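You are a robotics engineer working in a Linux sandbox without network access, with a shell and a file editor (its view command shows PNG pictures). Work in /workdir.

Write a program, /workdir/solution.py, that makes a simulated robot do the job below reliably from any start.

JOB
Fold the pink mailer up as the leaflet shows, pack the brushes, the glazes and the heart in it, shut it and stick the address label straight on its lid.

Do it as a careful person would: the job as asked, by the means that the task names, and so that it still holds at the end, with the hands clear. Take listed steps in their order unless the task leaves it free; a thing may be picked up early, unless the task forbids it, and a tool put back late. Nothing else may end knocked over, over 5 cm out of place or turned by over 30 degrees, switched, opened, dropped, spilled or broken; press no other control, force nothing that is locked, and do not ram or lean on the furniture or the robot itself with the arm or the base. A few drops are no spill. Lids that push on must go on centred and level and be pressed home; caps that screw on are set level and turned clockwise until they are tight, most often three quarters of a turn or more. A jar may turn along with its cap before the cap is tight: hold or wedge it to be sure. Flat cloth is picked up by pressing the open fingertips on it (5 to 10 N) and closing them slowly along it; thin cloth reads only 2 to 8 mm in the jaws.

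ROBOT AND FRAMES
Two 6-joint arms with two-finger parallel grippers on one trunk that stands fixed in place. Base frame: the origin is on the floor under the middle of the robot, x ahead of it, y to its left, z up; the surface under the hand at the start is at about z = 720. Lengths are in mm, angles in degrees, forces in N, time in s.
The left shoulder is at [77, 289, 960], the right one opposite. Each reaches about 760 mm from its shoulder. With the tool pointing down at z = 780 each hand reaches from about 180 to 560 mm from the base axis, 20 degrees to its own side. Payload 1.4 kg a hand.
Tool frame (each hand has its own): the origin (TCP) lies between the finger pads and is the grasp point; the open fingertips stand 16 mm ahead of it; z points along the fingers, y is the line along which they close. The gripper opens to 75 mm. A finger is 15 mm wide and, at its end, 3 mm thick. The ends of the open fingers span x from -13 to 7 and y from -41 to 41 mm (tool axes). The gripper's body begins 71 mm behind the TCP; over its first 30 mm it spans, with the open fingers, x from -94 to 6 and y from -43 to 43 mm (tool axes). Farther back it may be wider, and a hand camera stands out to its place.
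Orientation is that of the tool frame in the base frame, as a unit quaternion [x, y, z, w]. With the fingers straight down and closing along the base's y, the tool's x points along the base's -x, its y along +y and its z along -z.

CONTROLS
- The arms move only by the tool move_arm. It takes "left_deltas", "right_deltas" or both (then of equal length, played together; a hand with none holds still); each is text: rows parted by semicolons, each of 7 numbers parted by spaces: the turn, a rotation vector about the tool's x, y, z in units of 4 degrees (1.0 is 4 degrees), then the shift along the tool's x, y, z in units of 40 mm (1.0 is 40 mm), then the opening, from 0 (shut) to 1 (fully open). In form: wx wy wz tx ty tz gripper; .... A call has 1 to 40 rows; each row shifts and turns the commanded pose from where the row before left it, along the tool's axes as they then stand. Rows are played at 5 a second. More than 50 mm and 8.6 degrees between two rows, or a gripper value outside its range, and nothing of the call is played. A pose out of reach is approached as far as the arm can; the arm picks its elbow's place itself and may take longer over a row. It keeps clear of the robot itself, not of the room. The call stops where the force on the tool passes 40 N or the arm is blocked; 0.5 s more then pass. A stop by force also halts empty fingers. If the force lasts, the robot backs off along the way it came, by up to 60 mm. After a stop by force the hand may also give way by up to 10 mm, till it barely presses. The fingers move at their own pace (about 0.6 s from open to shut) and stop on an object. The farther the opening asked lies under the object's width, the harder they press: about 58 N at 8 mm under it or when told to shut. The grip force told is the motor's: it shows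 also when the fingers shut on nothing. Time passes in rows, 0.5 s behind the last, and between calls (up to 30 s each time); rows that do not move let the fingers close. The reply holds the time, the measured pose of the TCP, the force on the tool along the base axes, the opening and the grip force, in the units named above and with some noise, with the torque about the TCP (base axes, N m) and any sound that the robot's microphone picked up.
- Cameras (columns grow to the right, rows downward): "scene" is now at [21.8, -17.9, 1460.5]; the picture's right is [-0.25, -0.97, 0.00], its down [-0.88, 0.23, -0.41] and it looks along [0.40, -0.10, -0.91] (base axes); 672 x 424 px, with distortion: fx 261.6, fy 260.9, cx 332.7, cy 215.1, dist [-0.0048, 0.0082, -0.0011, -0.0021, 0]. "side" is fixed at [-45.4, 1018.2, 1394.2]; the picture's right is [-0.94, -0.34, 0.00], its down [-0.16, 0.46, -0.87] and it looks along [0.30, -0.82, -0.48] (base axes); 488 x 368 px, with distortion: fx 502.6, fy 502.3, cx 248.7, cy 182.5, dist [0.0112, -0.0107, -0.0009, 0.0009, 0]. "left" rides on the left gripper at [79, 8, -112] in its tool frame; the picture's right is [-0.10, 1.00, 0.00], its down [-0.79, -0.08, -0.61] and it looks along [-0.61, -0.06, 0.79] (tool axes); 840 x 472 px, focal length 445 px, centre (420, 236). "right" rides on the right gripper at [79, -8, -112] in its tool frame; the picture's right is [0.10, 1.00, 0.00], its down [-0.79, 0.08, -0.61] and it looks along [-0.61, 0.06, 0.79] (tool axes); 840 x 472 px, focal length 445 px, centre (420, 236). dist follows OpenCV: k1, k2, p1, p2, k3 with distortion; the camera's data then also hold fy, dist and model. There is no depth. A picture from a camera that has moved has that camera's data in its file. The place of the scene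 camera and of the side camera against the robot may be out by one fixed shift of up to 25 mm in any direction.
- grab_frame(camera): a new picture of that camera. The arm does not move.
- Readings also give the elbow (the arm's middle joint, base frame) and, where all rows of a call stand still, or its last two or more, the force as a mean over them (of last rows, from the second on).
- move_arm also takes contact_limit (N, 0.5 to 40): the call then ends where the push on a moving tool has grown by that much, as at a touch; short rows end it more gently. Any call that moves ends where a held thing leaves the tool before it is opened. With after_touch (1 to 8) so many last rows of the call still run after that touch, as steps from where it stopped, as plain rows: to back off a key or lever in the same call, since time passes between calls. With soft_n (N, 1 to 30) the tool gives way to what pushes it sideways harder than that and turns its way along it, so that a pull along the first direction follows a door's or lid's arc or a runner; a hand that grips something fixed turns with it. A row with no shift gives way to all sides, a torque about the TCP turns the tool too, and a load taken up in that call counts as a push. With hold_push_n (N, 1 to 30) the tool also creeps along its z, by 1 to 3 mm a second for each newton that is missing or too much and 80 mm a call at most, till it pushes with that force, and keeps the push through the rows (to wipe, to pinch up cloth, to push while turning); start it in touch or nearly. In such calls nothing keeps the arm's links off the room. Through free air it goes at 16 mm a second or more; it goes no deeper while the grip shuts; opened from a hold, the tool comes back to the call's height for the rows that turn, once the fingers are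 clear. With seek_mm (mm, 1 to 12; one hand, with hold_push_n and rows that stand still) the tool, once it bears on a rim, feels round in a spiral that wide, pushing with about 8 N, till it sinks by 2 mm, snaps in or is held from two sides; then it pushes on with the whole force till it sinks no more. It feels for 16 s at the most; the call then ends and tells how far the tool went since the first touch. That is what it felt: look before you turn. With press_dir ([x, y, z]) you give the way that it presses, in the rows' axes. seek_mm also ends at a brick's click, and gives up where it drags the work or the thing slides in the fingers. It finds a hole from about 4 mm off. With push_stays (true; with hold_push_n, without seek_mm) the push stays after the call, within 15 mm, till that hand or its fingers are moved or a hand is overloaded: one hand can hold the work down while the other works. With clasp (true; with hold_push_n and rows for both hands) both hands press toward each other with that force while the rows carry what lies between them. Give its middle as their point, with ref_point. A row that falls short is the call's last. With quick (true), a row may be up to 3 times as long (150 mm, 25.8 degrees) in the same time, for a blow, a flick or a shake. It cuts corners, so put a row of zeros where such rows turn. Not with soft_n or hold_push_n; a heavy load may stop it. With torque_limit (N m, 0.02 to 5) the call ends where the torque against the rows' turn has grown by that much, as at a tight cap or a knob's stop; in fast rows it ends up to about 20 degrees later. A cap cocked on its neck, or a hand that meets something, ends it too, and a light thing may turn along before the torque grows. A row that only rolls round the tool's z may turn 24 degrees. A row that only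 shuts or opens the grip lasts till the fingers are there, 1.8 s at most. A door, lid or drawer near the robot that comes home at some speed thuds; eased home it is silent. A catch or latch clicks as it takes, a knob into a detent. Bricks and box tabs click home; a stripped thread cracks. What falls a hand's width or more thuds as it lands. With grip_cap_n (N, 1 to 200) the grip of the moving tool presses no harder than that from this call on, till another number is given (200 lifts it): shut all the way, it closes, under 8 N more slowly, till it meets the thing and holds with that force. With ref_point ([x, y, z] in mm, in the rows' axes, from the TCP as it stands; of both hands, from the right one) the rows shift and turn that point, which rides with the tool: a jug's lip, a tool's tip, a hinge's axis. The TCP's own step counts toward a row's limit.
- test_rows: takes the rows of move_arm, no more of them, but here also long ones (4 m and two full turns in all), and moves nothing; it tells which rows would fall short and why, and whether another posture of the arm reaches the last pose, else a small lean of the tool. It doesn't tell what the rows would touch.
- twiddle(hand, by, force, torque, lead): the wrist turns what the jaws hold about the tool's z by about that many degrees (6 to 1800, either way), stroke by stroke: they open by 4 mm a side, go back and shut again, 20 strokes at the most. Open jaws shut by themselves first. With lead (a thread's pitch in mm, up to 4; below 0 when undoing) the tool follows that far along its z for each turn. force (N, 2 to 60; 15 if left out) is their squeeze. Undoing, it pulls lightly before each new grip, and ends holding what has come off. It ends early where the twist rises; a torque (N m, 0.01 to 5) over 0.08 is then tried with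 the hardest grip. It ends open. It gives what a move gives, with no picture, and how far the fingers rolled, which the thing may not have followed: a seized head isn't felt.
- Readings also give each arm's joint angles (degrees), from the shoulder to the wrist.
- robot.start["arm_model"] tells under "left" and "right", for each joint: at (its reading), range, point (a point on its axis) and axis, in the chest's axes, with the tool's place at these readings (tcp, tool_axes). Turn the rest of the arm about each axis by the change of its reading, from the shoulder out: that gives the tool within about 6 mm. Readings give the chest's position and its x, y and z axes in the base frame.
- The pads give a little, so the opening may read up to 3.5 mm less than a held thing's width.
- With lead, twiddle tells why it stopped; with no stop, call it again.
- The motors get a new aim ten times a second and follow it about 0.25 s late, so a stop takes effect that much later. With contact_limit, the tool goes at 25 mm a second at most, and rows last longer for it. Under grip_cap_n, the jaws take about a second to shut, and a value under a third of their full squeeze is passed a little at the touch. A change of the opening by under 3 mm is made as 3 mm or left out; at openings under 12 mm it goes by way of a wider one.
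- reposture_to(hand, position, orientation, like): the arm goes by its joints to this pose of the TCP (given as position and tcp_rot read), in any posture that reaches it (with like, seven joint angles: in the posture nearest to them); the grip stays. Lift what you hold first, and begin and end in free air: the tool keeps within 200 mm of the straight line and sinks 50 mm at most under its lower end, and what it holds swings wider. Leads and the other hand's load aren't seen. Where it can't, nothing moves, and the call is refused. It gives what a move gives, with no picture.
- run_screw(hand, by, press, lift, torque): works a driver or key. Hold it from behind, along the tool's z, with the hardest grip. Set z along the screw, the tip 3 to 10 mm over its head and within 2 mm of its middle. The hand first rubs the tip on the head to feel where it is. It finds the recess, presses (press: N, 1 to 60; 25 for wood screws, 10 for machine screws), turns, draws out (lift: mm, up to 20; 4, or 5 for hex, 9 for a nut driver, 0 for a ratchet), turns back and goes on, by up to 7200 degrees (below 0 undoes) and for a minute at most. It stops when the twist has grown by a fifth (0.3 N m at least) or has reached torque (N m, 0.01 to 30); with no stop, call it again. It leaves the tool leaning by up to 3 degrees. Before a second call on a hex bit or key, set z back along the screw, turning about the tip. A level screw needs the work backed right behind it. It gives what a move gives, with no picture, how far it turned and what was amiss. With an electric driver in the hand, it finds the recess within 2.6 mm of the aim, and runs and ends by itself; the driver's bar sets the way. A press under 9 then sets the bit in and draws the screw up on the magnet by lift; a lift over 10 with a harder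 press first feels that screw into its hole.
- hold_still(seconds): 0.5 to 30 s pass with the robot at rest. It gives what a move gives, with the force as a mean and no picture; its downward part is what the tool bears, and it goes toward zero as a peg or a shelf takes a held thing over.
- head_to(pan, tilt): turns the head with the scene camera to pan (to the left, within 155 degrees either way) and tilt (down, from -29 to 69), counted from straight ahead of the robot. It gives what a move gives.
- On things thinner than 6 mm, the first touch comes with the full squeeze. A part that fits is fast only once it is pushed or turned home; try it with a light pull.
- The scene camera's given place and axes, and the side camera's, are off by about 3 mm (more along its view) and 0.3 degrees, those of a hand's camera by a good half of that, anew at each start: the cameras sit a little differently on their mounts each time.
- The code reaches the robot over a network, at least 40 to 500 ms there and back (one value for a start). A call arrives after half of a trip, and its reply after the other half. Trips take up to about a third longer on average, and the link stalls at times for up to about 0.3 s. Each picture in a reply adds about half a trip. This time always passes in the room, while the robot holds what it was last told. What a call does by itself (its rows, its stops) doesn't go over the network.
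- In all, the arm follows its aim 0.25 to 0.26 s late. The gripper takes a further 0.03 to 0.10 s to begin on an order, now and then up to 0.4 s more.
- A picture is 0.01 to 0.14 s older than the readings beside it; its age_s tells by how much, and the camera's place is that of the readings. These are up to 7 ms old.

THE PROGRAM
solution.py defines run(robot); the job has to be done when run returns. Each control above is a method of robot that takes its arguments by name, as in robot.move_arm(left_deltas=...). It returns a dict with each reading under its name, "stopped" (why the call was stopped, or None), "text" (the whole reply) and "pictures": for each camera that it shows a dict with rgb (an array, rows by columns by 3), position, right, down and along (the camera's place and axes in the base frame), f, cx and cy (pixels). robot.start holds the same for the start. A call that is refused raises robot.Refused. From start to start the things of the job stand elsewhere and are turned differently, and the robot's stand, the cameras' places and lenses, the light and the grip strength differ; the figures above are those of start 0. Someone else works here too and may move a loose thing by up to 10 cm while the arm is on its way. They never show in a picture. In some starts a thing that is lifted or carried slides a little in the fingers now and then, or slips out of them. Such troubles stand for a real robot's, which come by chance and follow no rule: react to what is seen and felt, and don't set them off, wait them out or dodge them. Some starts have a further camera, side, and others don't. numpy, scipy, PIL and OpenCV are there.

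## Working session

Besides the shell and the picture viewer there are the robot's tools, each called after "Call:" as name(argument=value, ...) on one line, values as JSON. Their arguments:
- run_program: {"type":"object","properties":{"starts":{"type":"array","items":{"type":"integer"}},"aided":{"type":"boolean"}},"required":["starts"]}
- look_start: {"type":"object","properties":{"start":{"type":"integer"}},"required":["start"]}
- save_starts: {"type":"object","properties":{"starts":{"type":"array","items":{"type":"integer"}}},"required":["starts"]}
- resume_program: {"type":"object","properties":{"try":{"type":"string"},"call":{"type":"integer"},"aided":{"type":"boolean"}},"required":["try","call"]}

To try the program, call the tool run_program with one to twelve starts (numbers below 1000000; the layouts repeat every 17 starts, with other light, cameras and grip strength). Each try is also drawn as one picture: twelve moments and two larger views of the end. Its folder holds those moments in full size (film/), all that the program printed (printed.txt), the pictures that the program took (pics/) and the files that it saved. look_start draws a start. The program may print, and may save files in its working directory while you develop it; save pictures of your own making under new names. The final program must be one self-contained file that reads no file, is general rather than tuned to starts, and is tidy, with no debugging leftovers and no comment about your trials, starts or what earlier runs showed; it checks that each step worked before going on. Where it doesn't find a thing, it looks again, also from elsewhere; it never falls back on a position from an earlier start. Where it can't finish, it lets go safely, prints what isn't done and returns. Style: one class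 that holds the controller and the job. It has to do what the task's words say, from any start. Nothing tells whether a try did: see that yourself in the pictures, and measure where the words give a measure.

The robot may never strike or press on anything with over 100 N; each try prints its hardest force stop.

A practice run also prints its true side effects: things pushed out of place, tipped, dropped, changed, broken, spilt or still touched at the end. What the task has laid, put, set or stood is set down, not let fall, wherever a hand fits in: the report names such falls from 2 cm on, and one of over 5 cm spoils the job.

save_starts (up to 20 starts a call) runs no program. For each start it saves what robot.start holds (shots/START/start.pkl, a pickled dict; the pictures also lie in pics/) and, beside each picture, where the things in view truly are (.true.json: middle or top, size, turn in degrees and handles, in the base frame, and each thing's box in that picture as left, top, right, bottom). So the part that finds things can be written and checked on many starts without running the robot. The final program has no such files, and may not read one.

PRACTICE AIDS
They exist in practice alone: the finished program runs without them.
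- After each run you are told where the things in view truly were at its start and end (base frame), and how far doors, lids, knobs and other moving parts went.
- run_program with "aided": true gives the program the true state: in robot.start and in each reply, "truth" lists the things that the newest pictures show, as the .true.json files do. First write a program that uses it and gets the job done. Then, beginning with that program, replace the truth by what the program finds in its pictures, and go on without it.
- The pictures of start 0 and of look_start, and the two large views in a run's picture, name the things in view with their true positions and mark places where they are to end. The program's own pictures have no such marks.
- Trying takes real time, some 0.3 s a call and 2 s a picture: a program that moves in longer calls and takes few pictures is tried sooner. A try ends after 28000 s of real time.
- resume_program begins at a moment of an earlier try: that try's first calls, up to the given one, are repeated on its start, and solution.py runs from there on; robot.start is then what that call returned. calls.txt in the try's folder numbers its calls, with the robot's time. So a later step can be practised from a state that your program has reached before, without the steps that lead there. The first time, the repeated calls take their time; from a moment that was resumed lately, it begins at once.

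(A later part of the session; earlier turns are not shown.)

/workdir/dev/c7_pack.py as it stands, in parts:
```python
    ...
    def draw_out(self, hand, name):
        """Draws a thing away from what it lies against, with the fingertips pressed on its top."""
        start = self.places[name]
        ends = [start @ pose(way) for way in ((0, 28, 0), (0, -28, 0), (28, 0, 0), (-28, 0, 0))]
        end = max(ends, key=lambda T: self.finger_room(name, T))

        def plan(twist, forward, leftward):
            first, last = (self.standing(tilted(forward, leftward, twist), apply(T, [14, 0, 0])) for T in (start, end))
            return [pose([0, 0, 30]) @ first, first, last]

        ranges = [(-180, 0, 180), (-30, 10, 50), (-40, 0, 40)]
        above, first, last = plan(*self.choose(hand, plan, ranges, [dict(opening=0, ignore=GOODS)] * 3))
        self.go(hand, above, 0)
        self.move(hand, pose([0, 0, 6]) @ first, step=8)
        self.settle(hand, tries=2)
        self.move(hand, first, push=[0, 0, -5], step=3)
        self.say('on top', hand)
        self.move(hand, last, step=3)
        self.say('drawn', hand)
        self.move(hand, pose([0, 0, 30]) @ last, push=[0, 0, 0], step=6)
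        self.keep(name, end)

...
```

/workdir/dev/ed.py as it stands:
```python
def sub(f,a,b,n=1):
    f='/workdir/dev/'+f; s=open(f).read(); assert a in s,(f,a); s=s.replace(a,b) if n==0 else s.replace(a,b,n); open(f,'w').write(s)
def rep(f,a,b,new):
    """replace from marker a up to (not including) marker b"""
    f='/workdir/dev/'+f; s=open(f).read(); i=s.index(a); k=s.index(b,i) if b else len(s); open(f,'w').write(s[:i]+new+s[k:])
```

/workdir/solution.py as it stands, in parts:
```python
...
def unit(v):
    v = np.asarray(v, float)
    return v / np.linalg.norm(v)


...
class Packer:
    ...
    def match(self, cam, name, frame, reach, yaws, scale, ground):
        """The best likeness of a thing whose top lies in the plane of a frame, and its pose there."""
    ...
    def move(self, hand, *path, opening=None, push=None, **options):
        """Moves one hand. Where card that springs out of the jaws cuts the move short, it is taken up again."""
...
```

```bash
cd /workdir; grep -v "track\|watched" runs/089_start65/log.txt | sed -e 's/F[89][0-9] B.*| off/ off/' | cut -c1-150 | head -44
```

```text
  seek scene brushes 0.85 [ -39.1   77.7 -172.5]
  seek left brushes 0.85 [  1.4   2.4 179.5]
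  seek left glazes 0.74 [-16.1  37.5   3.5]
  seek left heart 0.86 [-1.7  6.4  4. ]
  rehearsed lid left [389.  -71.5 -95.8] 1.12 False
#605 t1483 on top l miss[ 0.2 -1.6 -0.2] F[1 0 6] o0 | F89 B89 lbe89 lo89 lt90 li88 lw92
#606 t1485 drawn l miss[-14.2 -13.9   0. ] F[-2 -3  4] o0 | 
  seek left brushes 0.87 [-10.5  18.8   1. ]
  seek left glazes 0.63 [0.6 1.9 0. ]
  seek left heart 0.83 [1.5 2.  0. ]
#614 t1497 on top l miss[ 0.4 -0.9  0.2] F[-1  0  6] o0 | L-33
#615 t1500 drawn l miss[-15.2 -13.5  -0.5] F[-3 -3  7] o0 | 
  seek left brushes 0.89 [-11.8  16.7  -0.5]
  seek left glazes 0.68 [-0.2 -0.5  0. ]
  seek left heart 0.83 [-0.2 -0.5  0. ]
#623 t1512 on top l miss[-1.  -1.9  0.2] F[ 0 -1  6] o0 | 
#624 t1514 drawn l miss[-12.2 -12.8   0.1] F[-2 -2  4] o0 | 
  seek left brushes 0.91 [-10.2  13.7   0. ]
  seek left glazes 0.71 [-0.5  0.2  0. ]
  seek left heart 0.84 [-0.5  0.2 -0.5]
#633 t1529 gripped l miss[-0.8 -1.1 -1.7] F[ 0 -2  1] o28 | 
#636 t1538 carried l miss[-2.9 -3.6 -3.7] F[-3 -3  0] o28 | 
#642 t1545 set l miss[-2.6 -1.4 -3.3] F[-1 -2  2] o28 | rbe89
  seek left brushes 0.83 [-2.7  1.7 -1. ]
#647 t1551 packed | box[392, -72, 721] y-96 t0  off [ 2.4 -4.9  0.7] lfe-4 lbe-5 rbe-4 bru [-2.   9.8 11. ] y-180 t0
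#647 t1551 STEP brushes | box[392, -72, 721] y-96 t0  off [ 2.4 -4.9  0.7] lfe-4 lbe-5 rbe-4 bru [-2.   9.8 11. ] y-180 t0
  rehearsed lid right [394.4 -76.9 -95.3] 0.95 False
#655 t1572 nudged r miss[-0.9  1.   1.1] F[ 1 -2  0] o31 | box[393, -72, 721] y-96 t0
  seek right brushes 0.88 [-0.6 -0.9 -1. ]
#659 t1578 packed | box[393, -72, 721] y-96 t0  off [ 0.4 -1.8  0.8] lfe-4 lbe-5 rbe-4 bru [-2.4 42.  11. ] y-180 t0
#659 t1578 STEP brushes | box[393, -72, 721] y-96 t0  off [ 0.4 -1.8  0.8] lfe-4 lbe-5 rbe-4 bru [-2.4 42.  11. ] y-180 t0
MARK packed_brushes call 659 time 1578 cpu 22
  rehearsed lid left [393.4 -73.8 -95.2] 1.14 False
#665 t1592 on top l miss[-0.3 -1.4  0.3] F[ 0  0 10] o0 | 
#666 t1595 drawn l miss[-6.9 -9.1  0.1] F[-2 -2  6] o0 | 
  seek left glazes 0.82 [-6.6  9.5  0. ]
  seek left heart 0.91 [-0.6  0.5  0.5]
#674 t1608 gripped l miss[ 0.8  0.6 -1.3] F[-1  0  1] o26 | 
  !676 ['stopped in row 1 (left hand): the held thing left the tool; the commanded pose is now the measured one']
  TROUBLE glazes the left arm was stopped on its way stow:2580 perform:1331 pack:2291 approach:1340 go:1148
#682 t1617 STEP glazes | box[393, -72, 721] y-96 t0  off [-2.5 -2.3  0.4] lfe-4 lbe-5 rbe-4 bru [-2.4 42.  11. ] y-180 t0
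  seek scene glazes 0.76 [ -7.9   2.4 -10. ]
  seek left glazes 0.89 [-0.4  4.   0. ]
  seek left heart 0.90 [-2.1 -2.1  0.5]
```

```bash
cd /workdir; cat dev/c0_head.py
```

```text
"""Fold a roll-end mailer, pack it, shut it and label it, with two soft arms and their cameras."""
import re
from contextlib import suppress
from itertools import chain, islice
from types import SimpleNamespace

import cv2
import numpy as np
from scipy.ndimage import map_coordinates
from scipy.spatial.distance import cdist
from scipy.spatial.transform import Rotation

HANDS = ('left', 'right')
OTHER = {'left': 'right', 'right': 'left'}
SIDE = {'left': -1, 'right': 1}     # sign of the mailer's X on each hand's side
TABLE = 720.0                       # height of the table top
CARD = 2.5                          # thickness of the card
TIP = 16.0                          # the fingertips stand this far ahead of the TCP
FINGERTIP = np.array([1.5, 0, TIP])
NO_CARGO = np.zeros((0, 4))         # the balls (x, y, z, radius) that cover what an empty hand holds
PINCH = 56.0                        # the opening with which the fingers come down over a standing panel
APART, ALOOF = 30.0, 11.0           # how far the arms keep from each other and from the body, unless the robot asks for more
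DOWN = np.diag([-1.0, 1.0, -1.0])   # tool pointing down, camera toward the robot
STIFFNESS = np.array([80, 80, 80, 10, 10, 10.0])            # of the joints, N m a radian
FRICTION = np.array([0.2, 0.6, 0.48, 0.25, 0.2, 0.22])      # degrees by which the joints trail
# A finger from its tip backward: z, the x of its sloping back, its thickness. Its front is at x = 7.
FINGER = ((16, -4, 2), (8, -11, 3.5), (0, -18, 5), (-9, -27, 7), (-19, -38, 11), (-30, -50, 15),
          (-38, -72, 18), (-46, -95, 21), (-58, -95, 22))


class Failed(Exception):
    """A step of the job could not be done."""


# ---------------------------------------------------------------- geometry

def unit(v):
    v = np.asarray(v, float)
    return v / np.linalg.norm(v)


def turn(vector):
    """Rotation matrix of a rotation vector in degrees."""
    return cv2.Rodrigues(np.radians(np.asarray(vector, float)))[0]


def rx(a):
    return turn([a, 0, 0])


def ry(a):
    return turn([0, a, 0])


def rz(a):
    return turn([0, 0, a])


def rotvec(R):
    return np.degrees(Rotation.from_matrix(R).as_rotvec())


def pose(p=(0, 0, 0), R=np.eye(3)):
    T = np.eye(4)
    T[:3, :3], T[:3, 3] = R, p
    return T


def inverse(T):
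    return pose(-T[:3, :3].T @ T[:3, 3], T[:3, :3].T)


def about(point, R):
    """The motion that turns by R about a point."""
    return pose(point - R @ point, R)


def apply(T, points):
    return np.asarray(points, float) @ T[:3, :3].T + T[:3, 3]


def nudge(v):
    return pose(v[:3], turn(v[3:6]))


def difference(A, B):
    """Shift and turn that lead from pose B to pose A, along the outer axes."""
    return np.r_[A[:3, 3] - B[:3, 3], rotvec(A[:3, :3] @ B[:3, :3].T)]


def blend(A, B, share):
    d = difference(B, A) * share
    return pose(A[:3, 3] + d[:3], turn(d[3:]) @ A[:3, :3])


def between(A, B, step, swing):
    """Poses after A up to B, at most `step` mm and `swing` degrees apart."""
    d = difference(B, A)
    n = int(max(1, np.ceil(np.linalg.norm(d[:3]) / step), np.ceil(np.linalg.norm(d[3:]) / swing)))
    return [blend(A, B, i / n) for i in range(1, n + 1)]


def wrap(angle, period=360.0):
    return (angle + period / 2) % period - period / 2


def project(cam, T, points):
    """Pixels and depths of points, seen by a camera at pose T."""
    c = (points - T[:3, 3]) @ T[:3, :3]
    depth = np.maximum(c[..., 2], 1.0)
    x, y = c[..., 0] / depth, c[..., 1] / depth
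    if cam.dist is not None:
        k1, k2, p1, p2, k3 = cam.dist
        r2 = np.minimum(x * x + y * y, 4.0)
        k = 1 + r2 * (k1 + r2 * (k2 + r2 * k3))
        x, y = (x * k + 2 * p1 * x * y + p2 * (r2 + 2 * x * x),
                y * k + 2 * p2 * x * y + p1 * (r2 + 2 * y * y))
    return np.stack([cam.fx * x + cam.cx, cam.fy * y + cam.cy], -1), c[..., 2]


def sample(image, uv, outside=np.nan):
    return map_coordinates(image, [uv[..., 1], uv[..., 0]], order=1, cval=outside)


def prism(T, outline, low, high):
    """A convex, anticlockwise outline drawn out along the z of a frame."""
    corners = np.array(outline, float)
    edges = np.roll(corners, -1, 0) - corners
    normals = edges[:, ::-1] * [1, -1] / np.linalg.norm(edges, axis=1)[:, None]
    return SimpleNamespace(T=T, normals=normals, limits=(normals * corners).sum(1), low=low, high=high)


def oblong(length, width, y=0.0):
    return np.array([(1, -1), (1, 1), (-1, 1), (-1, -1)]) * [length / 2, width / 2] + [0, y]


def disc(radius, x=0.0):
    t = np.linspace(0, 2 * np.pi, 24, endpoint=False)
    return np.c_[x + radius * np.cos(t), radius * np.sin(t)]


def block(T, length, width, low, high):
    return prism(T, oblong(length, width), low, high)


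def distance(solid, points):
    p = (points - solid.T[:3, 3]) @ solid.T[:3, :3]
    across = (p[..., :2] @ solid.normals.T - solid.limits).max(-1)
    up = np.maximum(solid.low - p[..., 2], p[..., 2] - solid.high)
    return np.where((across > 0) & (up > 0), np.hypot(across, up), np.maximum(across, up))


PLATE = block(pose([-42, 0, 0]), 400, 960, 802, 903)        # the slab that the arms stand on
SHOULDERS = {hand: prism(pose([60, -300 * SIDE[hand], 0]), disc(62)[::2], 903, 1010) for hand in HANDS}


def tilted(forward, leftward, twist):
    """The tool pointing down, twisted about the vertical, its fingers then swung forward and to the left."""
    return turn([leftward, -forward, 0]) @ rz(twist) @ DOWN


def hand_shape(opening):
    """Balls (x, y, z, radius) that cover the hand, in the tool's frame."""
    balls = [(x, s * (opening / 2 + y), z, 0)
             for z, back, thick in FINGER for x in np.linspace(back, 7, 2 + int(-back / 24))
             for s in (-1, 1) for y in (0, thick)]
    balls += [(x, y, -62, 6) for x in (-89, -45, 0) for y in (-44, 44)]
    balls += [(x, y, -84, 15) for x in (-79, -44, -9) for y in (-28, 0, 28)]
    balls += [(-44, 0, -118, 34), (-44, 0, -142, 34), (10, 0, -122, 16), (45, 0, -125, 18), (76, 0, -122, 26)]
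    return np.array(balls, float)


SHUT_TIP = np.array([(x, s * np.interp(-z, -np.array(FINGER)[:, 0], np.array(FINGER)[:, 2]), z)
                     for z in np.arange(TIP, -46, -2) for s in (-1, 1)
                     for x in (7, np.interp(-z, -np.array(FINGER)[:, 0], np.array(FINGER)[:, 1]))])


# ---------------------------------------------------------------- the mailer
# Its frame: origin on the table under the middle of the floor, X to the right, Y toward the lid.

def make_panels():
    """Each panel: parent, a point on its crease, the crease's direction, outline in the flat blank."""
    def whole(half):
        return half + [(-x, y) for x, y in half[::-1]]

    panels = {
        'floor': (None, (0, 0), (1, 0), whole([(98.2, -59), (98.2, 59)])),
        'front': ('floor', (0, -59), (-1, 0),
                  whole([(4, -111.5), (9, -115.5), (11, -121.9), (95, -121.9), (95, -59)])),
        'back': ('floor', (0, 59), (1, 0), whole([(95, 59), (95, 122)])),
        'lid': ('back', (0, 122), (1, 0), whole([(87.7, 122), (87.7, 236.5)])),
        'flap': ('lid', (0, 236.5), (1, 0),
                 whole([(82.7, 236.5), (82.7, 273), (80, 283), (72, 291.3), (61, 294.2)])),
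    }
    ear = [(95, 62), (146, 62), (150, 66), (150, 104), (124, 118.3), (95, 120)]
    for hand, s in SIDE.items():
        for name, parent, x, outline in (
                ('front ear', 'front', 95, [(x, -y) for x, y in ear[::-1]]),
                ('back ear', 'back', 95, ear),
                ('outer', 'floor', 98.2, [(98.2, -60.5), (161.2, -60.5), (161.2, 60.5), (98.2, 60.5)]),
                ('top', hand + ' outer', 161.2,
                 [(161.2, -56.7), (168.2, -56.4), (168.2, 56.4), (161.2, 56.7)]),
                ('inner', hand + ' top', 168.2,
                 [(168.2, -56.4), (229.3, -53.5), (229.3, 53.5), (168.2, 56.4)]),
                ('wing', 'lid', 87.7, [(87.7, 124), (97, 126.3), (105, 130), (115, 138), (128.3, 152.7),
                                       (141.1, 174.5), (141.1, 212), (87.7, 230.5)])):
            panels[f'{hand} {name}'] = (parent, (s * x, 0), (0, -s), [(s * u, v) for u, v in outline][::s])
    return panels


def rim_points(outline, spacing=4.0):
    """Points along an anticlockwise outline, with their outward normals."""
    points, normals = [], []
    corners = np.array(outline, float)
    for a, b in zip(corners, np.roll(corners, -1, 0)):
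        length = np.linalg.norm(b - a)
        d = (b - a) / length
        for t in np.linspace(2, length - 2, int(length / spacing)):
            points.append([*(a + d * t), CARD / 2])
            normals.append([d[1], -d[0], 0])
    return np.array(points), np.array(normals)


PANELS = make_panels()
CREASES = [name for name in PANELS if name != 'floor']
WALL = {hand: [f'{hand} {part}' for part in ('outer', 'top', 'inner', 'front ear', 'back ear')] for hand in HANDS}
HULLS = {name: prism(None, cv2.convexHull(np.float32(panel[3]))[:, 0], 0, CARD) for name, panel in PANELS.items()}
SPANS = {'back': (0, 93), 'outer': (0, 90), 'inner': (0, 125), 'lid': (-58, 91)}     # the angles that creases may have
SHUT = {'lid': 90, 'flap': 89}
RIMS = {name: rim_points(panel[3]) for name, panel in PANELS.items()}


def crease_frame(name):
    """A frame on a panel's crease in the flat blank: x along the crease, y across the panel."""
    _, point, axis, _ = PANELS[name]
    return pose([*point, CARD / 2], rz(np.degrees(np.arctan2(axis[1], axis[0]))))


def spring(name, angle):
    """The torque in N mm with which a crease resists being bent this far for the first time."""
    length = np.ptp(apply(inverse(crease_frame(name)), [(*p, 0) for p in PANELS[name][3]])[:, 0])
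    return 0.017 * length * (8.4 + 0.4 * angle)


def panel_poses(angles):
    """For each panel the motion that takes it from the flat blank to its place at these crease angles."""
    poses = {'floor': np.eye(4)}
    for name in CREASES:
        parent, point, axis, _ = PANELS[name]
        R = turn(np.array([*axis, 0]) * angles.get(name, 0.0))
        poses[name] = poses[parent] @ about(np.array([*point, CARD / 2]), R)
    return poses


# The stages of rolling a side wall: the angles of its three creases, how far from its crease a finger bears on the
# inner wall, about how far the jaws are open, and the push across that wall and along it.
CURL = np.array([(0, 0, 0, 45, 0, 0.5, 2), (20, 8, 22, 45, 0, 1, 1), (42, 16, 26, 45, 40, 1, 0),
                 (65, 16, 32, 44, 70, 0.5, 0), (84, 18, 38, 42, 66, 0.3, 0), (84, 28, 62, 36, 52, 2, 0),
                 (86, 32, 90, 32, 38, 3, 0), (89, 35, 114, 30, 25, 2.5, 0), (90, 55, 123, 28, 10, 1, 0)])

# Where the mailer is best placed for a step: its x, y and turn (for the left hand; mirrored for the right one), and how
# much each may differ. Then spots beside it (X toward the working hand, Y) with the least x that keeps that hand off the
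# robot and the most distance from its shoulder.
WISHES = {
    'back ear': ((400, -40, -90), (60, 110, 25), [(150, 90, 300, 500)]),
    'front': ((395, -40, -78), (50, 110, 25), [(40, -122, 262, 470)]),
    'overfold': ((385, -40, -66), (60, 110, 14), [(40, -60, 280, 500)]),
    'front ear': ((400, -40, -104), (60, 110, 18), [(150, -60, 290, 500)]),
    'side': ((400, -40, -90), (60, 110, 25), [(230, 0, 290, 470), (330, 0, 250, 999)]),
    'back': ((400, -40, -90), (50, 110, 25), [(95, 100, 440, 468)]),
    'first wall': ((400, -40, -90), (50, 110, 15), [(-95, 100, 452, 468), (95, -120, 256, 999), (330, 10, 250, 999)]),
    'second wall': ((410, -40, -90), (50, 110, 15), [(95, -120, 256, 999), (330, 10, 250, 999)]),
    'lid': ((412, -30, -90), (25, 70, 8), [(30, -130, 275, 999)]),
}

# The goods: their measures (the jaws close across the width), where along their length they are gripped, and in the
# tray their turn, the row in which they are set down, the row to which they are then nudged and the line to stay behind.
GOODS = {
    'brushes': SimpleNamespace(length=130, width=28, height=16, handle=0, roll=14, yaw=0, row=10, end=43.5, line=26),
    'glazes': SimpleNamespace(length=112, width=26, height=18, handle=0, roll=14, yaw=0, row=1, end=16.5, line=1),
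    'heart': SimpleNamespace(length=49, width=54, height=17, handle=-10, roll=10, yaw=90, row=-26, end=-18, line=-53),
}
OVERVIEW = (270, 310, 380)          # from how far a hand's camera sees the whole tray
LABEL = pose([22, 2, 65.5])         # the label's place on the lid
NIP = np.array([0, -27.0, 0])       # where the fingertips pinch the label
VIEW = pose([30, 0, -70])           # from a grip back to where the hand's camera sees the whole thing between the fingers


# ---------------------------------------------------------------- how things look from above

WHITE, WOOD, DARK, GREEN = (205, 203, 190), (140, 103, 62), (48, 50, 52), (115, 128, 125)
PINK, SHADED_PINK = (185, 120, 125), (128, 80, 84)


def make_looks():
    """Each thing: the area that is compared, then its patches as outline, colour and the height of their sides."""
    t = np.linspace(0, 2 * np.pi, 60, endpoint=False)
    heart = 1.69 * np.c_[5 * np.cos(2 * t) - 13 * np.cos(t) + 2 * np.cos(3 * t) + np.cos(4 * t) - 2.54, 16 * np.sin(t) ** 3]
    pots = list(zip((-43, -14.3, 14.3, 43), ((165, 50, 42), (212, 175, 35), (62, 130, 65), (48, 88, 155))))
    label = [(oblong(50, 76), WHITE, 0), (oblong(37, 13, -22), (120, 120, 112), 0)]
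    label += [(oblong(length, 4.5, y) + [length / 2 - 21, 0], (140, 138, 130), 0)
              for length, y in ((30, 29), (31, 16), (40, 7), (41, -2))]
    return {
        'brushes': [oblong(148, 46), (oblong(130, 28), (55, 92, 145), 16), (oblong(113, 9), (115, 135, 165), 0)],
        'glazes': [oblong(128, 42), *[(disc(13, x), WHITE, 18) for x, _ in pots], *[(disc(8.8, x), c, 0) for x, c in pots]],
        'heart': [disc(38, -2), (heart, WHITE, 17)],
        'board': [np.r_[oblong(210, 280)[[0, 1, 2, 3, 0]], oblong(140, 205)[[0, 1, 2, 3, 0]]], (oblong(170, 240), WOOD, 10)],
        'label': [oblong(62, 88), *label],
        'feeder': [oblong(160, 190, 30), (oblong(120, 110, 49), DARK, 75), *label],
        'leaflet': [oblong(480, 44, -8), (oblong(420, 60, 30), WHITE, 0)],
    }


LOOKS = make_looks()
BOARD, FEEDER = 10.0, 75.0      # heights of the goods' board and of the label's feeder


# ---------------------------------------------------------------- what is estimated
# One Gaussian estimate holds the mailer's place and creases and the errors of the cameras and arms.

BOX = slice(0, 3)
FOLDS = slice(3, 3 + len(CREASES))
ERRORS = {'scene': slice(FOLDS.stop, FOLDS.stop + 6),
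          'left': slice(FOLDS.stop + 6, FOLDS.stop + 26),
          'right': slice(FOLDS.stop + 26, FOLDS.stop + 46)}
STATES = ERRORS['right'].stop
SCENE_SPREAD = [12, 12, 15, 0.3, 0.3, 0.3]
# An arm's errors: six joint offsets, shift and tilt of its base, the camera's mount, sag of the wrist.
ARM_SPREAD = [0.7, 0.8, 0.6, 3, 2.5, 3, 9, 4, 2, 0.5, 0.6, 1.5, 1.5, 2.5, 0.2, 0.2, 0.2, 0.02, 0.2, 0.4]
SHOT_SPREAD = [0.4, 0.4, 0.4, 0.08, 0.08, 0.08]     # what differs from one picture to the next
```

```bash
cd /workdir/dev; PYTHONPATH=. python3 - <<'E'
from ed import *
sub('c7_pack.py',"""        self.move(hand, last, step=3)
""","""        self.move(hand, last, push=3 * unit((last - first)[:3, 3]) - [0, 0, 5], step=3)
""")
E
cat > final.py <<'E'
"""builds solution.py without the development lines"""
import glob, re, ast
src = ''.join(open(f).read() for f in sorted(glob.glob('/workdir/dev/c[0-9]_*.py')))
out = []
for line in src.split('\n'):
    m = re.match(r"(\s*)self\.note\('TROUBLE ?(\w*)', (\w+, )?trouble, where\(trouble\)\)$", line)
    if m:
        out.append(m[1] + "print(f'Trying again: {trouble}.')")
    elif not re.match(r'\s*self\.(say|note|mark|tracked|chosen|lab|snap)\(', line):
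        out.append(line)
src = '\n'.join(out)
tree = ast.parse(src)
open('/workdir/solution.py', 'w').write(src)
names = {n.name for n in ast.walk(tree) if isinstance(n, ast.FunctionDef)}
attrs = [n.attr for n in ast.walk(tree) if isinstance(n, ast.Attribute)]
loads = [n.id for n in ast.walk(tree) if isinstance(n, ast.Name) and isinstance(n.ctx, ast.Load)]
print('unused functions', [n for n in names if n not in attrs and n not in loads])
stored = {n.attr for n in ast.walk(tree) if isinstance(n, ast.Attribute) and isinstance(n.ctx, ast.Store)}
print('unknown self.', {n.attr for n in ast.walk(tree) if isinstance(n, ast.Attribute) and isinstance(n.value, ast.Name) and n.value.id == 'self'} - names - stored)
print('unused globals', [t.id for n in tree.body if isinstance(n, ast.Assign) for x in n.targets for t in ast.walk(x) if isinstance(t, ast.Name) and t.id not in loads])
for f in ast.walk(tree):
    if isinstance(f, ast.FunctionDef):
        used = {n.id for n in ast.walk(f) if isinstance(n, ast.Name) and isinstance(n.ctx, ast.Load)}
        un = {n.id for n in ast.walk(f) if isinstance(n, ast.Name) and isinstance(n.ctx, ast.Store)} - used - {'_'}
        un |= {a.arg for a in f.args.args} - used - {'self', '_'}
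        if un: print('unused in', f.name, un)
import builtins
known = set(dir(builtins)) | {n.id for n in ast.walk(tree) if isinstance(n, ast.Name) and isinstance(n.ctx, ast.Store)} | names | {a.arg for a in ast.walk(tree) if isinstance(a, ast.arg)} | {n.name for n in ast.walk(tree) if isinstance(n, (ast.ClassDef, ast.ExceptHandler))} | {a.asname or a.name for a in ast.walk(tree) if isinstance(a, ast.alias)}
print('undefined', set(loads) - known)
print(len(out), 'lines; longer than 125:', sum(len(l) > 125 for l in out), 'longer than 120:', sum(len(l) > 120 for l in out), 'max', max(map(len, out)))
E
python3 final.py; cat c1_arm.py
```

```text
unused functions ['__init__', 'run']
unknown self. set()
unused globals []
unused in scoop_plan {'hand'}
undefined set()
2559 lines; longer than 125: 21 longer than 120: 59 max 140


class Packer:
    """The controller of the two arms, and the job."""

    def __init__(self, robot):
        self.robot = robot
        self.random = np.random.default_rng(0)
        self.things, self.places = {}, {}   # the solids to keep clear of, and the poses of things' tops
        self.stowed = {}                    # the poses, in the mailer's frame, of the goods that lie in the tray
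        self.leeway = 0.0                   # how far the thing that is being packed may stay short of its row
        self.fallen = False                 # whether that thing has slipped out of the fingers
        self.edge = 0.0                     # x of the table's near edge
        self.carrier = None                 # the hand that has the mailer in its jaws
        self.apart, self.aloof = APART, ALOOF
        self.unfinished = set()             # the creases whose bending was broken off
        self.clicks = 0                     # how many clicks have been heard since a wall was begun
        self.seated = set()                 # the side walls whose tabs have clicked
        self.label_laid = False             # whether the label has been brought down on the lid
        self.label_off = None               # by how many mm and degrees it was then seen off its place
        self.planned = np.eye(4)            # the mailer's pose for which the present step was planned
        self.room, self.least = 9.0, 0.1    # the least room in the plans made so far, and the least that will do
        self.arms = {hand: self.read_model(robot.start, hand) for hand in HANDS}
        self.take(robot.start)
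        self.x = np.zeros(STATES)
        spread = np.zeros(STATES)
        spread[ERRORS['scene']] = SCENE_SPREAD
        for hand in HANDS:
            spread[ERRORS[hand]] = ARM_SPREAD
        self.P = np.diag(np.maximum(spread, 0.01) ** 2)
        for hand, arm in self.arms.items():
            arm.grip = min(1.0, arm.opening / 75)
            self.resync(hand)

    # ------------------------------------------------------------ kinematics

    @staticmethod
    def read_model(start, hand):
        """The arm's measures, from its joints as they stand when all of them read zero."""
        model, used = start['arm_model'][hand], [0, 1, 3, 4, 5, 6]
        T, p = pose(start['chest position']), []
        for i in used:
            p.append(apply(T, model['point'][i]))
            T = T @ about(np.array(model['point'][i]), turn(unit(model['axis'][i]) * -model['at'][i]))
        tcp, fore = apply(T, model['tcp']), p[3] - p[2]
        return SimpleNamespace(
            limits=np.array(model['range'])[used], base=np.r_[p[0][:2], p[1][2]],
            links=np.array([p[1][0] - p[0][0], p[2][2] - p[1][2], np.linalg.norm(fore), p[5][2] - p[3][2]]),
            bend=np.arctan2(-fore[0], fore[2]), wrist=np.array([p[5][0] - tcp[0], 0, -abs(tcp[1] - p[4][1])]),
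            q=None, way=np.zeros(6), bearing=FINGERTIP, owed=np.zeros(3), cargo=NO_CARGO, source=None, retreat=[])

    def take(self, reply):
        """Keeps the readings of a reply."""
        self.reply = reply
        self.clicks += reply['text'].count('click')
        for hand, arm in self.arms.items():
            q = np.array(reply[hand + '_joint angles'])[[0, 1, 3, 4, 5, 6]]
            if arm.q is not None:
                arm.way = np.where(np.abs(q - arm.q) > 0.25, np.sign(q - arm.q), arm.way)
            arm.q = q
            arm.read = pose(reply[hand + '_position'], Rotation.from_quat(reply[hand + '_tcp_rot']).as_matrix())
            arm.opening, arm.squeeze = reply[hand + '_opening'], reply[hand + '_finger_force']
            arm.force = np.array(reply[hand + '_contact_force'])

    def chain(self, hand, q):
        """The tool's pose and the joints' places and axes, for one or many sets of joint angles."""
        arm, s = self.arms[hand], SIDE[hand]
        a = np.moveaxis(np.radians(q), -1, 0)[..., None]
        up, sin, cos = np.array([0, 0, 1.0]), np.sin(a), np.cos(a)
        out, side = cos[0] * [1, 0, 0] + sin[0] * [0, s, 0], cos[0] * [0, s, 0] - sin[0] * [1, 0, 0]
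        points = [arm.base + 0 * out, arm.base + arm.links[0] * out]
        for length, pitch in zip(arm.links[1:], (a[1], a[1] + a[2] - arm.bend, a[1] + a[2] + a[3])):
            link, across = np.sin(pitch) * out + np.cos(pitch) * up, np.cos(pitch) * out - np.sin(pitch) * up
            points.append(points[-1] + length * link)
        z = sin[4] * link + cos[4] * side
        x = cos[5] * across - sin[5] * (cos[4] * link - sin[4] * side)
        T = np.zeros(z.shape[:-1] + (4, 4))
        T[..., :3, :3] = np.stack([x, np.cross(z, x), z], -1)
        T[..., :3, 3], T[..., 3, 3] = points[-1] - T[..., :3, :3] @ arm.wrist, 1
        return T, np.stack(points + points[-1:], -2), s * np.stack([up + 0 * z, side, side, side, across, z], -2)

    def solve(self, hand, T):
        """Joint angles for one or many poses, and how many degrees are left to the nearest limit."""
        arm, mirror = self.arms[hand], np.array([1, SIDE[hand], 1])
        w = (T[..., :3, 3] + T[..., :3, :3] @ arm.wrist - arm.base) * mirror
        q1 = np.arctan2(w[..., 1], w[..., 0])
        (xo, xs, xu), (zo, zs, zu) = [
            (v[..., 0] * np.cos(q1) + v[..., 1] * np.sin(q1), v[..., 1] * np.cos(q1) - v[..., 0] * np.sin(q1), v[..., 2])
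            for v in (T[..., :3, 0] * mirror, T[..., :3, 2] * mirror)]
        q5, pitch = np.arccos(np.clip(zs, -1, 1)), np.arctan2(zo, zu) % (2 * np.pi)
        sin, cos = np.sin(pitch), np.cos(pitch)
        q6 = np.arctan2(xs * np.sin(q5) - (xo * sin + xu * cos) * zs, xo * cos - xu * sin)
        offset, upper, fore, last = arm.links
        r, h = np.hypot(w[..., 0], w[..., 1]) - offset - last * sin, w[..., 2] - last * cos
        span = (r * r + h * h - upper ** 2 - fore ** 2) / (2 * upper * fore)
        elbow = np.arccos(np.clip(span, -1, 1))
        q2 = np.arctan2(r, h) - np.arctan2(fore * np.sin(elbow), upper + fore * np.cos(elbow))
        q = np.degrees(np.stack([q1, q2, elbow + arm.bend, pitch - q2 - elbow - arm.bend, q5, q6], -1))
        margin = np.minimum(q - arm.limits[:, 0], arm.limits[:, 1] - q).min(-1)
        return q, np.minimum(margin, (0.97 - span) * 100)

    def load(self, hand, q):
        """Roughly the torques of the arm's own weight about its joints, in N m."""
        T, p, axes = self.chain(hand, q)
        torque = np.zeros(6)
        for centre, mass, last in (((p[1] + p[2]) / 2, 1.4, 2), ((p[2] + p[3]) / 2, 1.0, 3),
                                   (p[4] - 40 * SIDE[hand] * axes[4], 0.8, 4), (apply(T, [-44, 0, -100]), 0.7, 6)):
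            moment = np.cross(centre - p[:last], [0, 0, -0.00981 * mass])
            torque[:last] += (moment * axes[:last]).sum(1)
        return torque - [0, 10, 5, 0.5, 0, 0]

    def flaws(self, hand, errors, load, way=0.0):
        """How the arm's base truly stands, and what the joints truly have beyond their readings."""
        sag = load * [0, 0.035 + errors[17], 0, 0.7 + errors[18], 0.4 + errors[19], 0]
        play = way * np.array([0.11, 0.03, 0, 0.01, 0.05, 0.04])
        tilt = turn([errors[9] - 0.35 * SIDE[hand], errors[10] - 1.0, 0])
        return pose(errors[6:9]) @ about(self.arms[hand].base - [0, 0, 41], tilt), errors[:6] + sag - play

    def offset(self, hand, q, errors=None, way=0.0, load=None):
        """The motion that leads from where the tool is read to where it truly is."""
        base, more = self.flaws(hand, self.x[ERRORS[hand]] if errors is None else errors,
                                self.load(hand, q) if load is None else load, way)
        true, read = self.chain(hand, np.array([q + more, q]))[0]
        return base @ true @ inverse(read)

    def tool(self, hand):
        """The best estimate of where the tool truly is."""
        arm = self.arms[hand]
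        return self.offset(hand, arm.q, way=arm.way) @ arm.read

    def joints_for(self, hand, goal):
        """Joint readings at which the tool truly is at the goal, and the margin to the limits."""
        errors = self.x[ERRORS[hand]]
        q, margin = self.solve(hand, inverse(self.flaws(hand, errors, np.zeros(6))[0]) @ goal)
        q = q - self.flaws(hand, errors, self.load(hand, q - errors[:6]))[1]
        return q, self.solve(hand, self.chain(hand, q)[0])[1] if margin > -3 else margin
```

```bash
cd /workdir; a=$(grep -n "def approach" solution.py | cut -d: -f1); sed -n "$a,+330p" solution.py
```

```text
    def approach(self, hand, path, opening):
        """Goes to the first pose of a planned path, and corrects the path by what the hand's camera sees there."""
        self.go(hand, self.shifted(path)[0], opening)
        self.loosen(1, 0.4)
        shift = slice(ERRORS[hand].start + 6, ERRORS[hand].start + 8)
        self.P[shift, shift] += 0.5 * np.eye(2)
        cam = self.shot(hand)
        if not self.track(cam) and self.misfit(cam) > (0.16 if self.stowed or len(self.arms[hand].cargo) else 0.04):
            raise Failed('the mailer is not where it was')
        return self.shifted(path)

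    # ------------------------------------------------------------ folding

    def crease(self, name, folds=None):
        """The true frame of a crease, as it is fixed in the parent panel."""
        return self.box() @ panel_poses({**self.angles(), **(folds or {})})[PANELS[name][0]] @ crease_frame(name)

    @staticmethod
    def straddle(grip, inset, roll, opening):
        """The pose with one fingertip on the card, `inset` inside a crease, and the other one out over the panel."""
        R = ry(grip.lean) @ DOWN @ rz(180 * (grip.flip > 0))
        lowest = min(apply(pose(R=R), [(7, 0, TIP), (-4, 0, TIP)]), key=lambda p: p[2])
        foot = [grip.along, -inset, CARD / 2 + 2.5 * np.sin(np.radians(roll))]
        return grip.frame @ pose(foot, rx(roll)) @ pose(np.array([0, opening / 2, 0]) - lowest, R)

    def pry_grip(self, hand, name):
        """Where along a crease, and how tilted, a hand can pry a panel up."""
        corners = apply(inverse(crease_frame(name)), [(*p, 0) for p in PANELS[name][3]])
        width = corners[:, 1].max()
        edge = corners[corners[:, 1] > width - 0.5, 0]
        ends = (edge.min() + 12, edge.max() - 12)
        if name == 'front':
            ends = (25, ends[1]) if hand == 'left' else (ends[0], -25)
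        frame = self.crease(name)

        def grip(along, lean, flip, roll):
            return SimpleNamespace(hand=hand, name=name, frame=frame, width=width, along=along, lean=lean, flip=flip, roll=roll)

        def plan(*values):
            g = grip(*values)
            poses = [self.straddle(g, 5, roll, 75) for roll in (0, g.roll / 2, g.roll)]
            return [pose([0, 0, 65]) @ poses[0], *poses]

        def merit(along, *_):
            return (apply(frame, [along, width + 8, 0])[0] - self.edge) / 8

        own = [name] + [child for child in CREASES if PANELS[child][0] == name]
        ranges = [(ends[0], np.mean(ends), ends[1]), (-40, 0, 40), (-1, 0, 1),
                  {'front': (38, 44, 44), 'inner': (32, 38, 40), 'ear': (32, 44, 44)}[name.split()[-1]]]
        stages = [dict(opening=75, touch='all', ignore=own, force=force) for force in (0, 26, 0, 26)]
        return grip(*self.choose(hand, plan, ranges, stages, merit))

    def finger(self, grip, which):
        """Where the pinning (1) or the working (-1) fingertip is, in the frame of the crease."""
        y = which * (1 if grip.flip > 0 else -1) * self.arms[grip.hand].opening / 2
        return apply(inverse(grip.frame) @ self.tool(grip.hand), [1.5, y, TIP])

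    def rock(self, grip, inset, rolls, gap, load=1.0, lift=0.0, **options):
        """Rolls the hand about the pinning fingertip. `load` is how far toward that finger the push bears."""
        self.arms[grip.hand].bearing = np.array([1.5, (1 if grip.flip > 0 else -1) * gap / 2 * load, TIP])
        path = [pose([0, 0, lift]) @ self.straddle(grip, inset, roll, gap) for roll in np.linspace(*rolls, 5)[1:]]
        self.move(grip.hand, *path, **options)

    def land(self, grip, inset, roll, gap):
        """Sets the pinning fingertip down lightly."""
        T = self.straddle(grip, inset, roll, gap)
        self.move(grip.hand, pose([0, 0, 5]) @ T, opening=gap, step=8, grip_cap_n=200)
        self.settle(grip.hand, tries=2)
        self.move(grip.hand, T, step=3)
        self.rock(grip, inset, (roll, roll), gap, 0, push=[0, 0, -4])

    def tip_up(self, grip, roll):
        """Rolls the hand, so that the working finger takes the edge along by friction. Returns whether it did."""
        arm = self.arms[grip.hand]
        gap, inset = arm.opening, -self.finger(grip, 1)[1]
        for further, pace in ((2, 0.35), (22, 2), (grip.roll, 4)):
            self.rock(grip, inset, (roll, further), gap, swing=pace)
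            roll, held = further, arm.opening > 25 and (arm.squeeze > 2 or arm.opening > gap - 3)
            if not held:
                break
            self.bent(grip.name, roll)
        else:
            self.take(self.robot.hold_still(seconds=1.5))
        self.rock(grip, inset, (roll, roll), 75, opening=75, push=[0, 0, 0], firm=False)
        self.rock(grip, inset, (roll, 2), 75, lift=7)
        return held

    def pry(self, grip):
        """Lifts a panel that lies flat; the working finger feels its way to the edge first."""
        gap = grip.width + (3 if 'inner' in grip.name else 9)
        inset = gap - grip.width - 5
        self.land(grip, inset, -2.5, gap)
        self.rock(grip, inset + 9, (-2.5, -2.5), gap, 0, push=-2.5 * grip.frame[:3, 1] - [0, 0, 4])
        self.rock(grip, -self.finger(grip, 1)[1], (-2.5, -2.5), gap, 0.4, push=grip.frame[:3, :3] @ [0, -7, -25])
        self.move(grip.hand, opening=0, grip_cap_n=13)
        grip.frame = grip.frame @ pose([0, self.finger(grip, -1)[1] - grip.width, 0])
        return self.tip_up(grip, -2.5)

    def heave(self, grip):
        """Closes the jaws on a slanting panel. Returns True if it slides up; if it sticks, it is tipped up further."""
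        arm = self.arms[grip.hand]
        self.land(grip, 8, 0, 75)
        self.rock(grip, 8, (0, 0), 75, push=[0, 0, -16])
        self.rock(grip, 8, (0, 0), 54, opening=44, ramp=True, step=2, grip_cap_n=10)
        self.move(grip.hand)
        if arm.opening > 50:
            self.rock(grip, -self.finger(grip, 1)[1], (0, 0), arm.opening, opening=0, grip_cap_n=8)
            self.tip_up(grip, 0)
            return False
        self.rock(grip, 8, (0, 4), 10, opening=10, ramp=True, step=2, grip_cap_n=20)
        self.take(self.robot.hold_still(seconds=2))
        self.rock(grip, 8, (4, 2), 75, opening=75, ramp=True, step=4, firm=False)
        self.rock(grip, 8, (2, 2), 75, lift=7, push=[0, 0, 0])
        return True

    def start_fold(self, grip, steep=False):
        """Breaks a crease with one hand, so that the panel stands off the table, a little or steeply."""
        hand, arm, angle = grip.hand, self.arms[grip.hand], self.angles()[grip.name]
        self.approach(hand, [pose([0, 0, 65]) @ self.straddle(grip, 5, 0, 75)], 75)
        grip.frame = self.crease(grip.name)
        if angle < 9:
            angle = 16 if any(self.pry(grip) for _ in range(3)) else 4
        if steep and angle > 9:
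            angle = 48 if any(self.heave(grip) for _ in range(4)) else 25
        arm.bearing = FINGERTIP
        self.move(hand, pose([0, 0, 60]) @ arm.goal, step=10, grip_cap_n=200)
        self.loosen(4, 1.5)
        self.expect({grip.name: angle}, 4)
        if angle < 9:
            raise Failed(f'the {grip.name} does not come off the table')

    def lift_inner_wall(self, hand):
        grip = self.pry_grip(hand, hand + ' inner')
        yield
        self.start_fold(grip)
        self.rest(hand)

    def raise_front(self, hand):
        grip = self.pry_grip(hand, 'front')
        yield
        self.start_fold(grip, steep=True)
        self.rest(hand)
        self.watch('front')

    def overfold_front(self, hand):
        """Takes the front wall deep between the jaws and bends it inward as far as it goes."""
        frame = self.crease('front')

        def plan(along, lean, flip):
            T = self.standing(ry(lean) @ DOWN @ rz(180 * (flip > 0)), np.array([along, 0, 9]))
            aside = pose([0, 33, 0]) @ T
            return [frame @ pose([0, 0, 60]) @ aside, frame @ aside, *[frame @ pose(R=rx(a)) @ T for a in (0, 24, 49, 24, -10)]]

        stages = [dict(opening=75)] + [dict(opening=75, touch='card')]
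        stages += [dict(opening=CARD, touch='card', folds={'front': 90 + a}, ignore=['front']) for a in (0, 24, 49, 24, -10)]
        path = plan(*self.choose(hand, plan, [(-65, -30 * SIDE[hand], 65), (-40, 0, 40), (-1, 0, 1)], stages))
        yield
        path = self.approach(hand, path, 75)
        self.move(hand, path[1], step=8)
        self.settle(hand, tries=2)
        self.move(hand, path[2], opening=8, ramp=True, step=3)
        self.move(hand, opening=0)
        if not 0.6 < self.arms[hand].opening < 6:
            raise Failed('the fingers missed the front wall')
        self.arms[hand].bearing = np.array([1.5, 0, -55])
        self.move(hand, *path[3:5], push=[0, 0, -11], swing=3)
        for _ in range(3):
            self.take(self.robot.hold_still(seconds=30))
        self.move(hand, *path[5:], push=[0, 0, 0])
        self.arms[hand].bearing = FINGERTIP
        self.move(hand, opening=30, firm=False)
        self.move(hand, pose([0, 0, 70]) @ path[-1], step=10, firm=False)
        self.expect({'front': 77}, 4)
        self.rest(hand)
        self.watch('front')

    def floor_hold(self, hand, states, avoid, span, force=14, opening=60):
        """Plans how open fingers press the floor down, clear of the panels in these states and of the other hand."""
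        def plan(x, y, heading, lean):
            T = self.standing(rz(heading) @ tilted(lean, 0, 0), apply(self.box(), [x, y, CARD]))
            return [pose([0, 0, 30]) @ T] + [T] * len(states)

        s = SIDE[hand]
        ranges = [np.sort(np.multiply(span, s)), (-35, 0, 35), (-150, 50 * s, 150), (-45, 10, 55)]
        stages = [dict(opening=opening, folds=states[0])] + [dict(opening=opening, touch='all', folds=s) for s in states]
        stages[1]['force'] = force
        path = plan(*self.choose(hand, plan, ranges, stages, avoid=avoid))
        return SimpleNamespace(hand=hand, pose=path[1], opening=opening, force=force)

    def wall_hold(self, hand, states, avoid):
        """Plans how shut fingertips hold the tray down on top of a side wall, out of the lid's way."""
        s = SIDE[hand]

        def plan(along, lean):
            T = self.box() @ pose([s * 95, along, 65.5], ry(s * lean) @ rz(90) @ DOWN) @ pose([-1.5, s * 1.5, -TIP])
            return [pose([0, 0, 30]) @ T] + [T] * len(states)

        stages = [dict(opening=0, touch='card')] + [dict(opening=0, touch='card', folds=s, ignore=WALL[hand]) for s in states]
        path = plan(*self.choose(hand, plan, [(-35, -10, 20), (28, 42, 58)], stages, avoid=avoid))
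        return SimpleNamespace(hand=hand, pose=path[1], opening=0, force=11)

    def hold(self, holder, height=30):
        T, = self.shifted([holder.pose])
        self.go(holder.hand, pose([0, 0, height]) @ T, holder.opening)
        if holder.opening == 0:
            self.move(holder.hand, pose([0, 0, 4]) @ T, step=8)
            self.settle(holder.hand)
        self.move(holder.hand, T, step=6)
        self.move(holder.hand, push=[0, 0, -holder.force])

    @staticmethod
    def standing(R, point):
        """The pose in which the lowest corner of the fingertips is on a point."""
        return pose(point - min(apply(pose(R=R), [(7, 0, TIP), (-4, 0, TIP)]), key=lambda p: p[2]), R)

    def let_go(self, hand):
        self.move(hand, push=[0, 0, 0])
        self.move(hand, pose([0, 0, 30]) @ self.arms[hand].goal, step=10)
        self.rest(hand)

    def contact(self, name, state, stretch, depth=16, upper=False):
        """Where a panel can be pushed: under a stretch of its edge, with the fingertips up to `depth` from it."""
        frame = self.box() @ panel_poses({**self.angles(), **state})[name]
        R = frame[:3, :3] @ crease_frame(name)[:3, :3]
        return SimpleNamespace(name=name, state=state, depth=depth, out=R[:, 1], way=R[:, 2] * (-1 if upper else 1),
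                               ends=apply(frame, [(*p, CARD * upper) for p in stretch]))

    @staticmethod
    def touching(contact, share, R):
        """The pose in which the shut fingers, turned by R, touch a panel at a contact."""
        p = (SHUT_TIP - [1.5, 0, TIP]) @ R.T
        out, high = p @ contact.out, p @ contact.way
        edge = [1 - share, share] @ contact.ends
        lag = 14 if contact.way[2] < 0.5 else np.clip(edge[2] - TABLE - 6, 3, 14)
        depth = out[high > lag].min(initial=contact.depth)
        tip = edge - depth * contact.out - high[out <= depth + 1e-6].max(initial=0) * contact.way
        return pose(tip - R @ [1.5, 0, TIP] - np.clip(10 - depth, 0, 5) * contact.out, R)

    @staticmethod
    def steepness(contact, R):
        """The angle at which the side of the shut fingers, turned by R, runs under the edge of a panel."""
        p = (SHUT_TIP - [1.5, 0, TIP]) @ R.T
        return np.degrees(np.arctan2((p @ contact.out)[p @ contact.way > 14].min(initial=99), 14))

    def push_path(self, hand, contacts, liked, lean):
        """The shut fingers push through these contacts and then give way again.

        `liked` are their first and last tilts. They must `lean` under a low panel, or its edge would lock on them.
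        """
        angles = [contact.state[contact.name] for contact in contacts]
        parts = np.interp(angles, (55, angles[-1]), (0, 1))

        def turns(twist, more, *tilts):
            return [tilted(*[1 - part, part] @ np.reshape(tilts, (2, 2)), twist + part * more) for part in parts]

        def plan(share, *values):
            poses = [self.touching(contact, share, R) for contact, R in zip(contacts, turns(*values))]
            near = pose(7 * contacts[0].out - contacts[0].way) @ poses[0]
            off = pose(-30 * contacts[-1].way) @ poses[-1]
            return [near @ pose([0, 0, -35]), near, *poses, off, off @ pose([0, 0, -35])]

        def merit(_, *values):
            return min([1 + (self.steepness(contact, R) - min(angle + lean, 50 + lean)) / 18
                        for contact, R, angle in zip(contacts, turns(*values), angles) if angle < 100], default=1)

        ranges = [(0, 0.5, 1), (-200, 30 * SIDE[hand], 200), (-90, 0, 90)]
        ranges += [(-65, v, 65) for x, y in liked for v in self.box()[:2, :2] @ [x, y]]
        stages = [dict(opening=0, touch='card', folds=c.state, ignore=[c.name]) for c in (*contacts[:1] * 2, *contacts, *contacts[-1:] * 2)]
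        return plan(*self.choose(hand, plan, ranges, stages, merit))

    def fold_back_ear(self, hand):
        """Pries a back ear up, and pushes it far over while the other hand holds the floor down."""
        s, name = SIDE[hand], hand + ' back ear'
        begun, stretch = self.angles()[name], [(s * 150, 76), (s * 150, 94)]
        grip = self.pry_grip(hand, name) if begun < 9 else None
        states = [{name: angle} for angle in (max(begun, 18), *[a for a in (35, 60, 90, 120, 145, 168) if a > begun + 8])]
        path = self.push_path(hand, [self.contact(name, state, stretch) for state in states], [(-35 * s, 0), (0, 0)], 12)
        holder = self.floor_hold(OTHER[hand], states[::2], self.occupied(hand, path, 0), (-20, 50, 70), 20)
        yield
        if grip:
            self.start_fold(grip)
        path = self.approach(hand, path, 0)
        self.hold(holder)
        self.move(hand, path[1], step=6)
        self.settle(hand, tries=1)
        for state, T in zip(states, path[2:-2]):
            contact = self.contact(name, state, stretch)
            slope = np.degrees(np.arcsin(np.clip(-T[:3, 2] @ contact.out, -1, 1)))
            bite = 4.0 * np.clip((70 - slope) / 30, 0, 1) * (state[name] < 70)
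            self.move(hand, T, push=contact.way * spring(name, state[name]) / 45 - bite * contact.out, step=8)
            self.bent(name, state[name])
        self.move(hand, push=contact.way * 8)
        self.take(self.robot.hold_still(seconds=2))
        self.move(hand, *path[-2:], push=[0, 0, 0], step=8)
        self.expect({name: 97}, 4)
        self.rest(hand)
        self.let_go(holder.hand)
        self.watch(name)

    def pinch_path(self, hand, name, states, ignore=()):
        """The poses in which the fingers come down over a panel, take it by its faces and lead it through these states."""
        frames = [state.get('box', self.box()) @ panel_poses({**self.angles(), **state})[name] for state in ({}, *states)]

        def plan(u, v, angle, flip, askew, tipped):
            pads = pose([u, v, CARD / 2], rz(angle) @ ry(90) @ rz(90 if flip > 0 else -90))
            tool = pose([2, 0, 10 - TIP])
            over = frames[0] @ pads @ nudge([0, 0, 0, tipped, 0, askew]) @ tool
            return [over @ pose([0, 0, -45]), over] + [frame @ pads @ tool for frame in frames[1:]]

        stages = [dict(opening=PINCH)] * 2 + [
            dict(opening=CARD, touch='card', folds=state, ignore=[name, *ignore]) for state in states]
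        return plan(*self.choose(hand, plan, [*self.pads(hand, name), (-1, 0, 1), (-40, 0, 40), (-20, 0, 20)], stages))

    @staticmethod
    def pads(hand, name):
        """The ranges of place and direction, in the flat blank, in which the fingers can take a panel."""
        s = SIDE.get(name.split()[0], SIDE[hand])
        across, along, heading = {
            'back ear': ((133, 136, 139), (88, 96, 103), np.multiply((-30, 15, 70), s) + 90 + 90 * s),
            'front ear': ((130, 136, 140), (-108, -104, -100), (40, 90, 140)),
            'front': ((25, 45, 55), (-114, -110, -106), (50, 90, 130)),
            'flap': ((-20, 35, 58), (276, 282, 286), (-125, -90, -55))}[name.split(maxsplit=1)[-1]]
        return np.sort(np.multiply(across, s)), along, np.sort(heading)

    def pinch(self, hand, name, path):
        """Takes a panel between the fingers, from the first pose of a path on."""
        self.move(hand, path[1], step=8)
        self.move(hand, path[2], opening=10, ramp=True, step=4, swing=6)
        self.settle(hand, tries=1)
        self.move(hand, opening=0)
        if not 0.6 < self.arms[hand].opening < 6:
```

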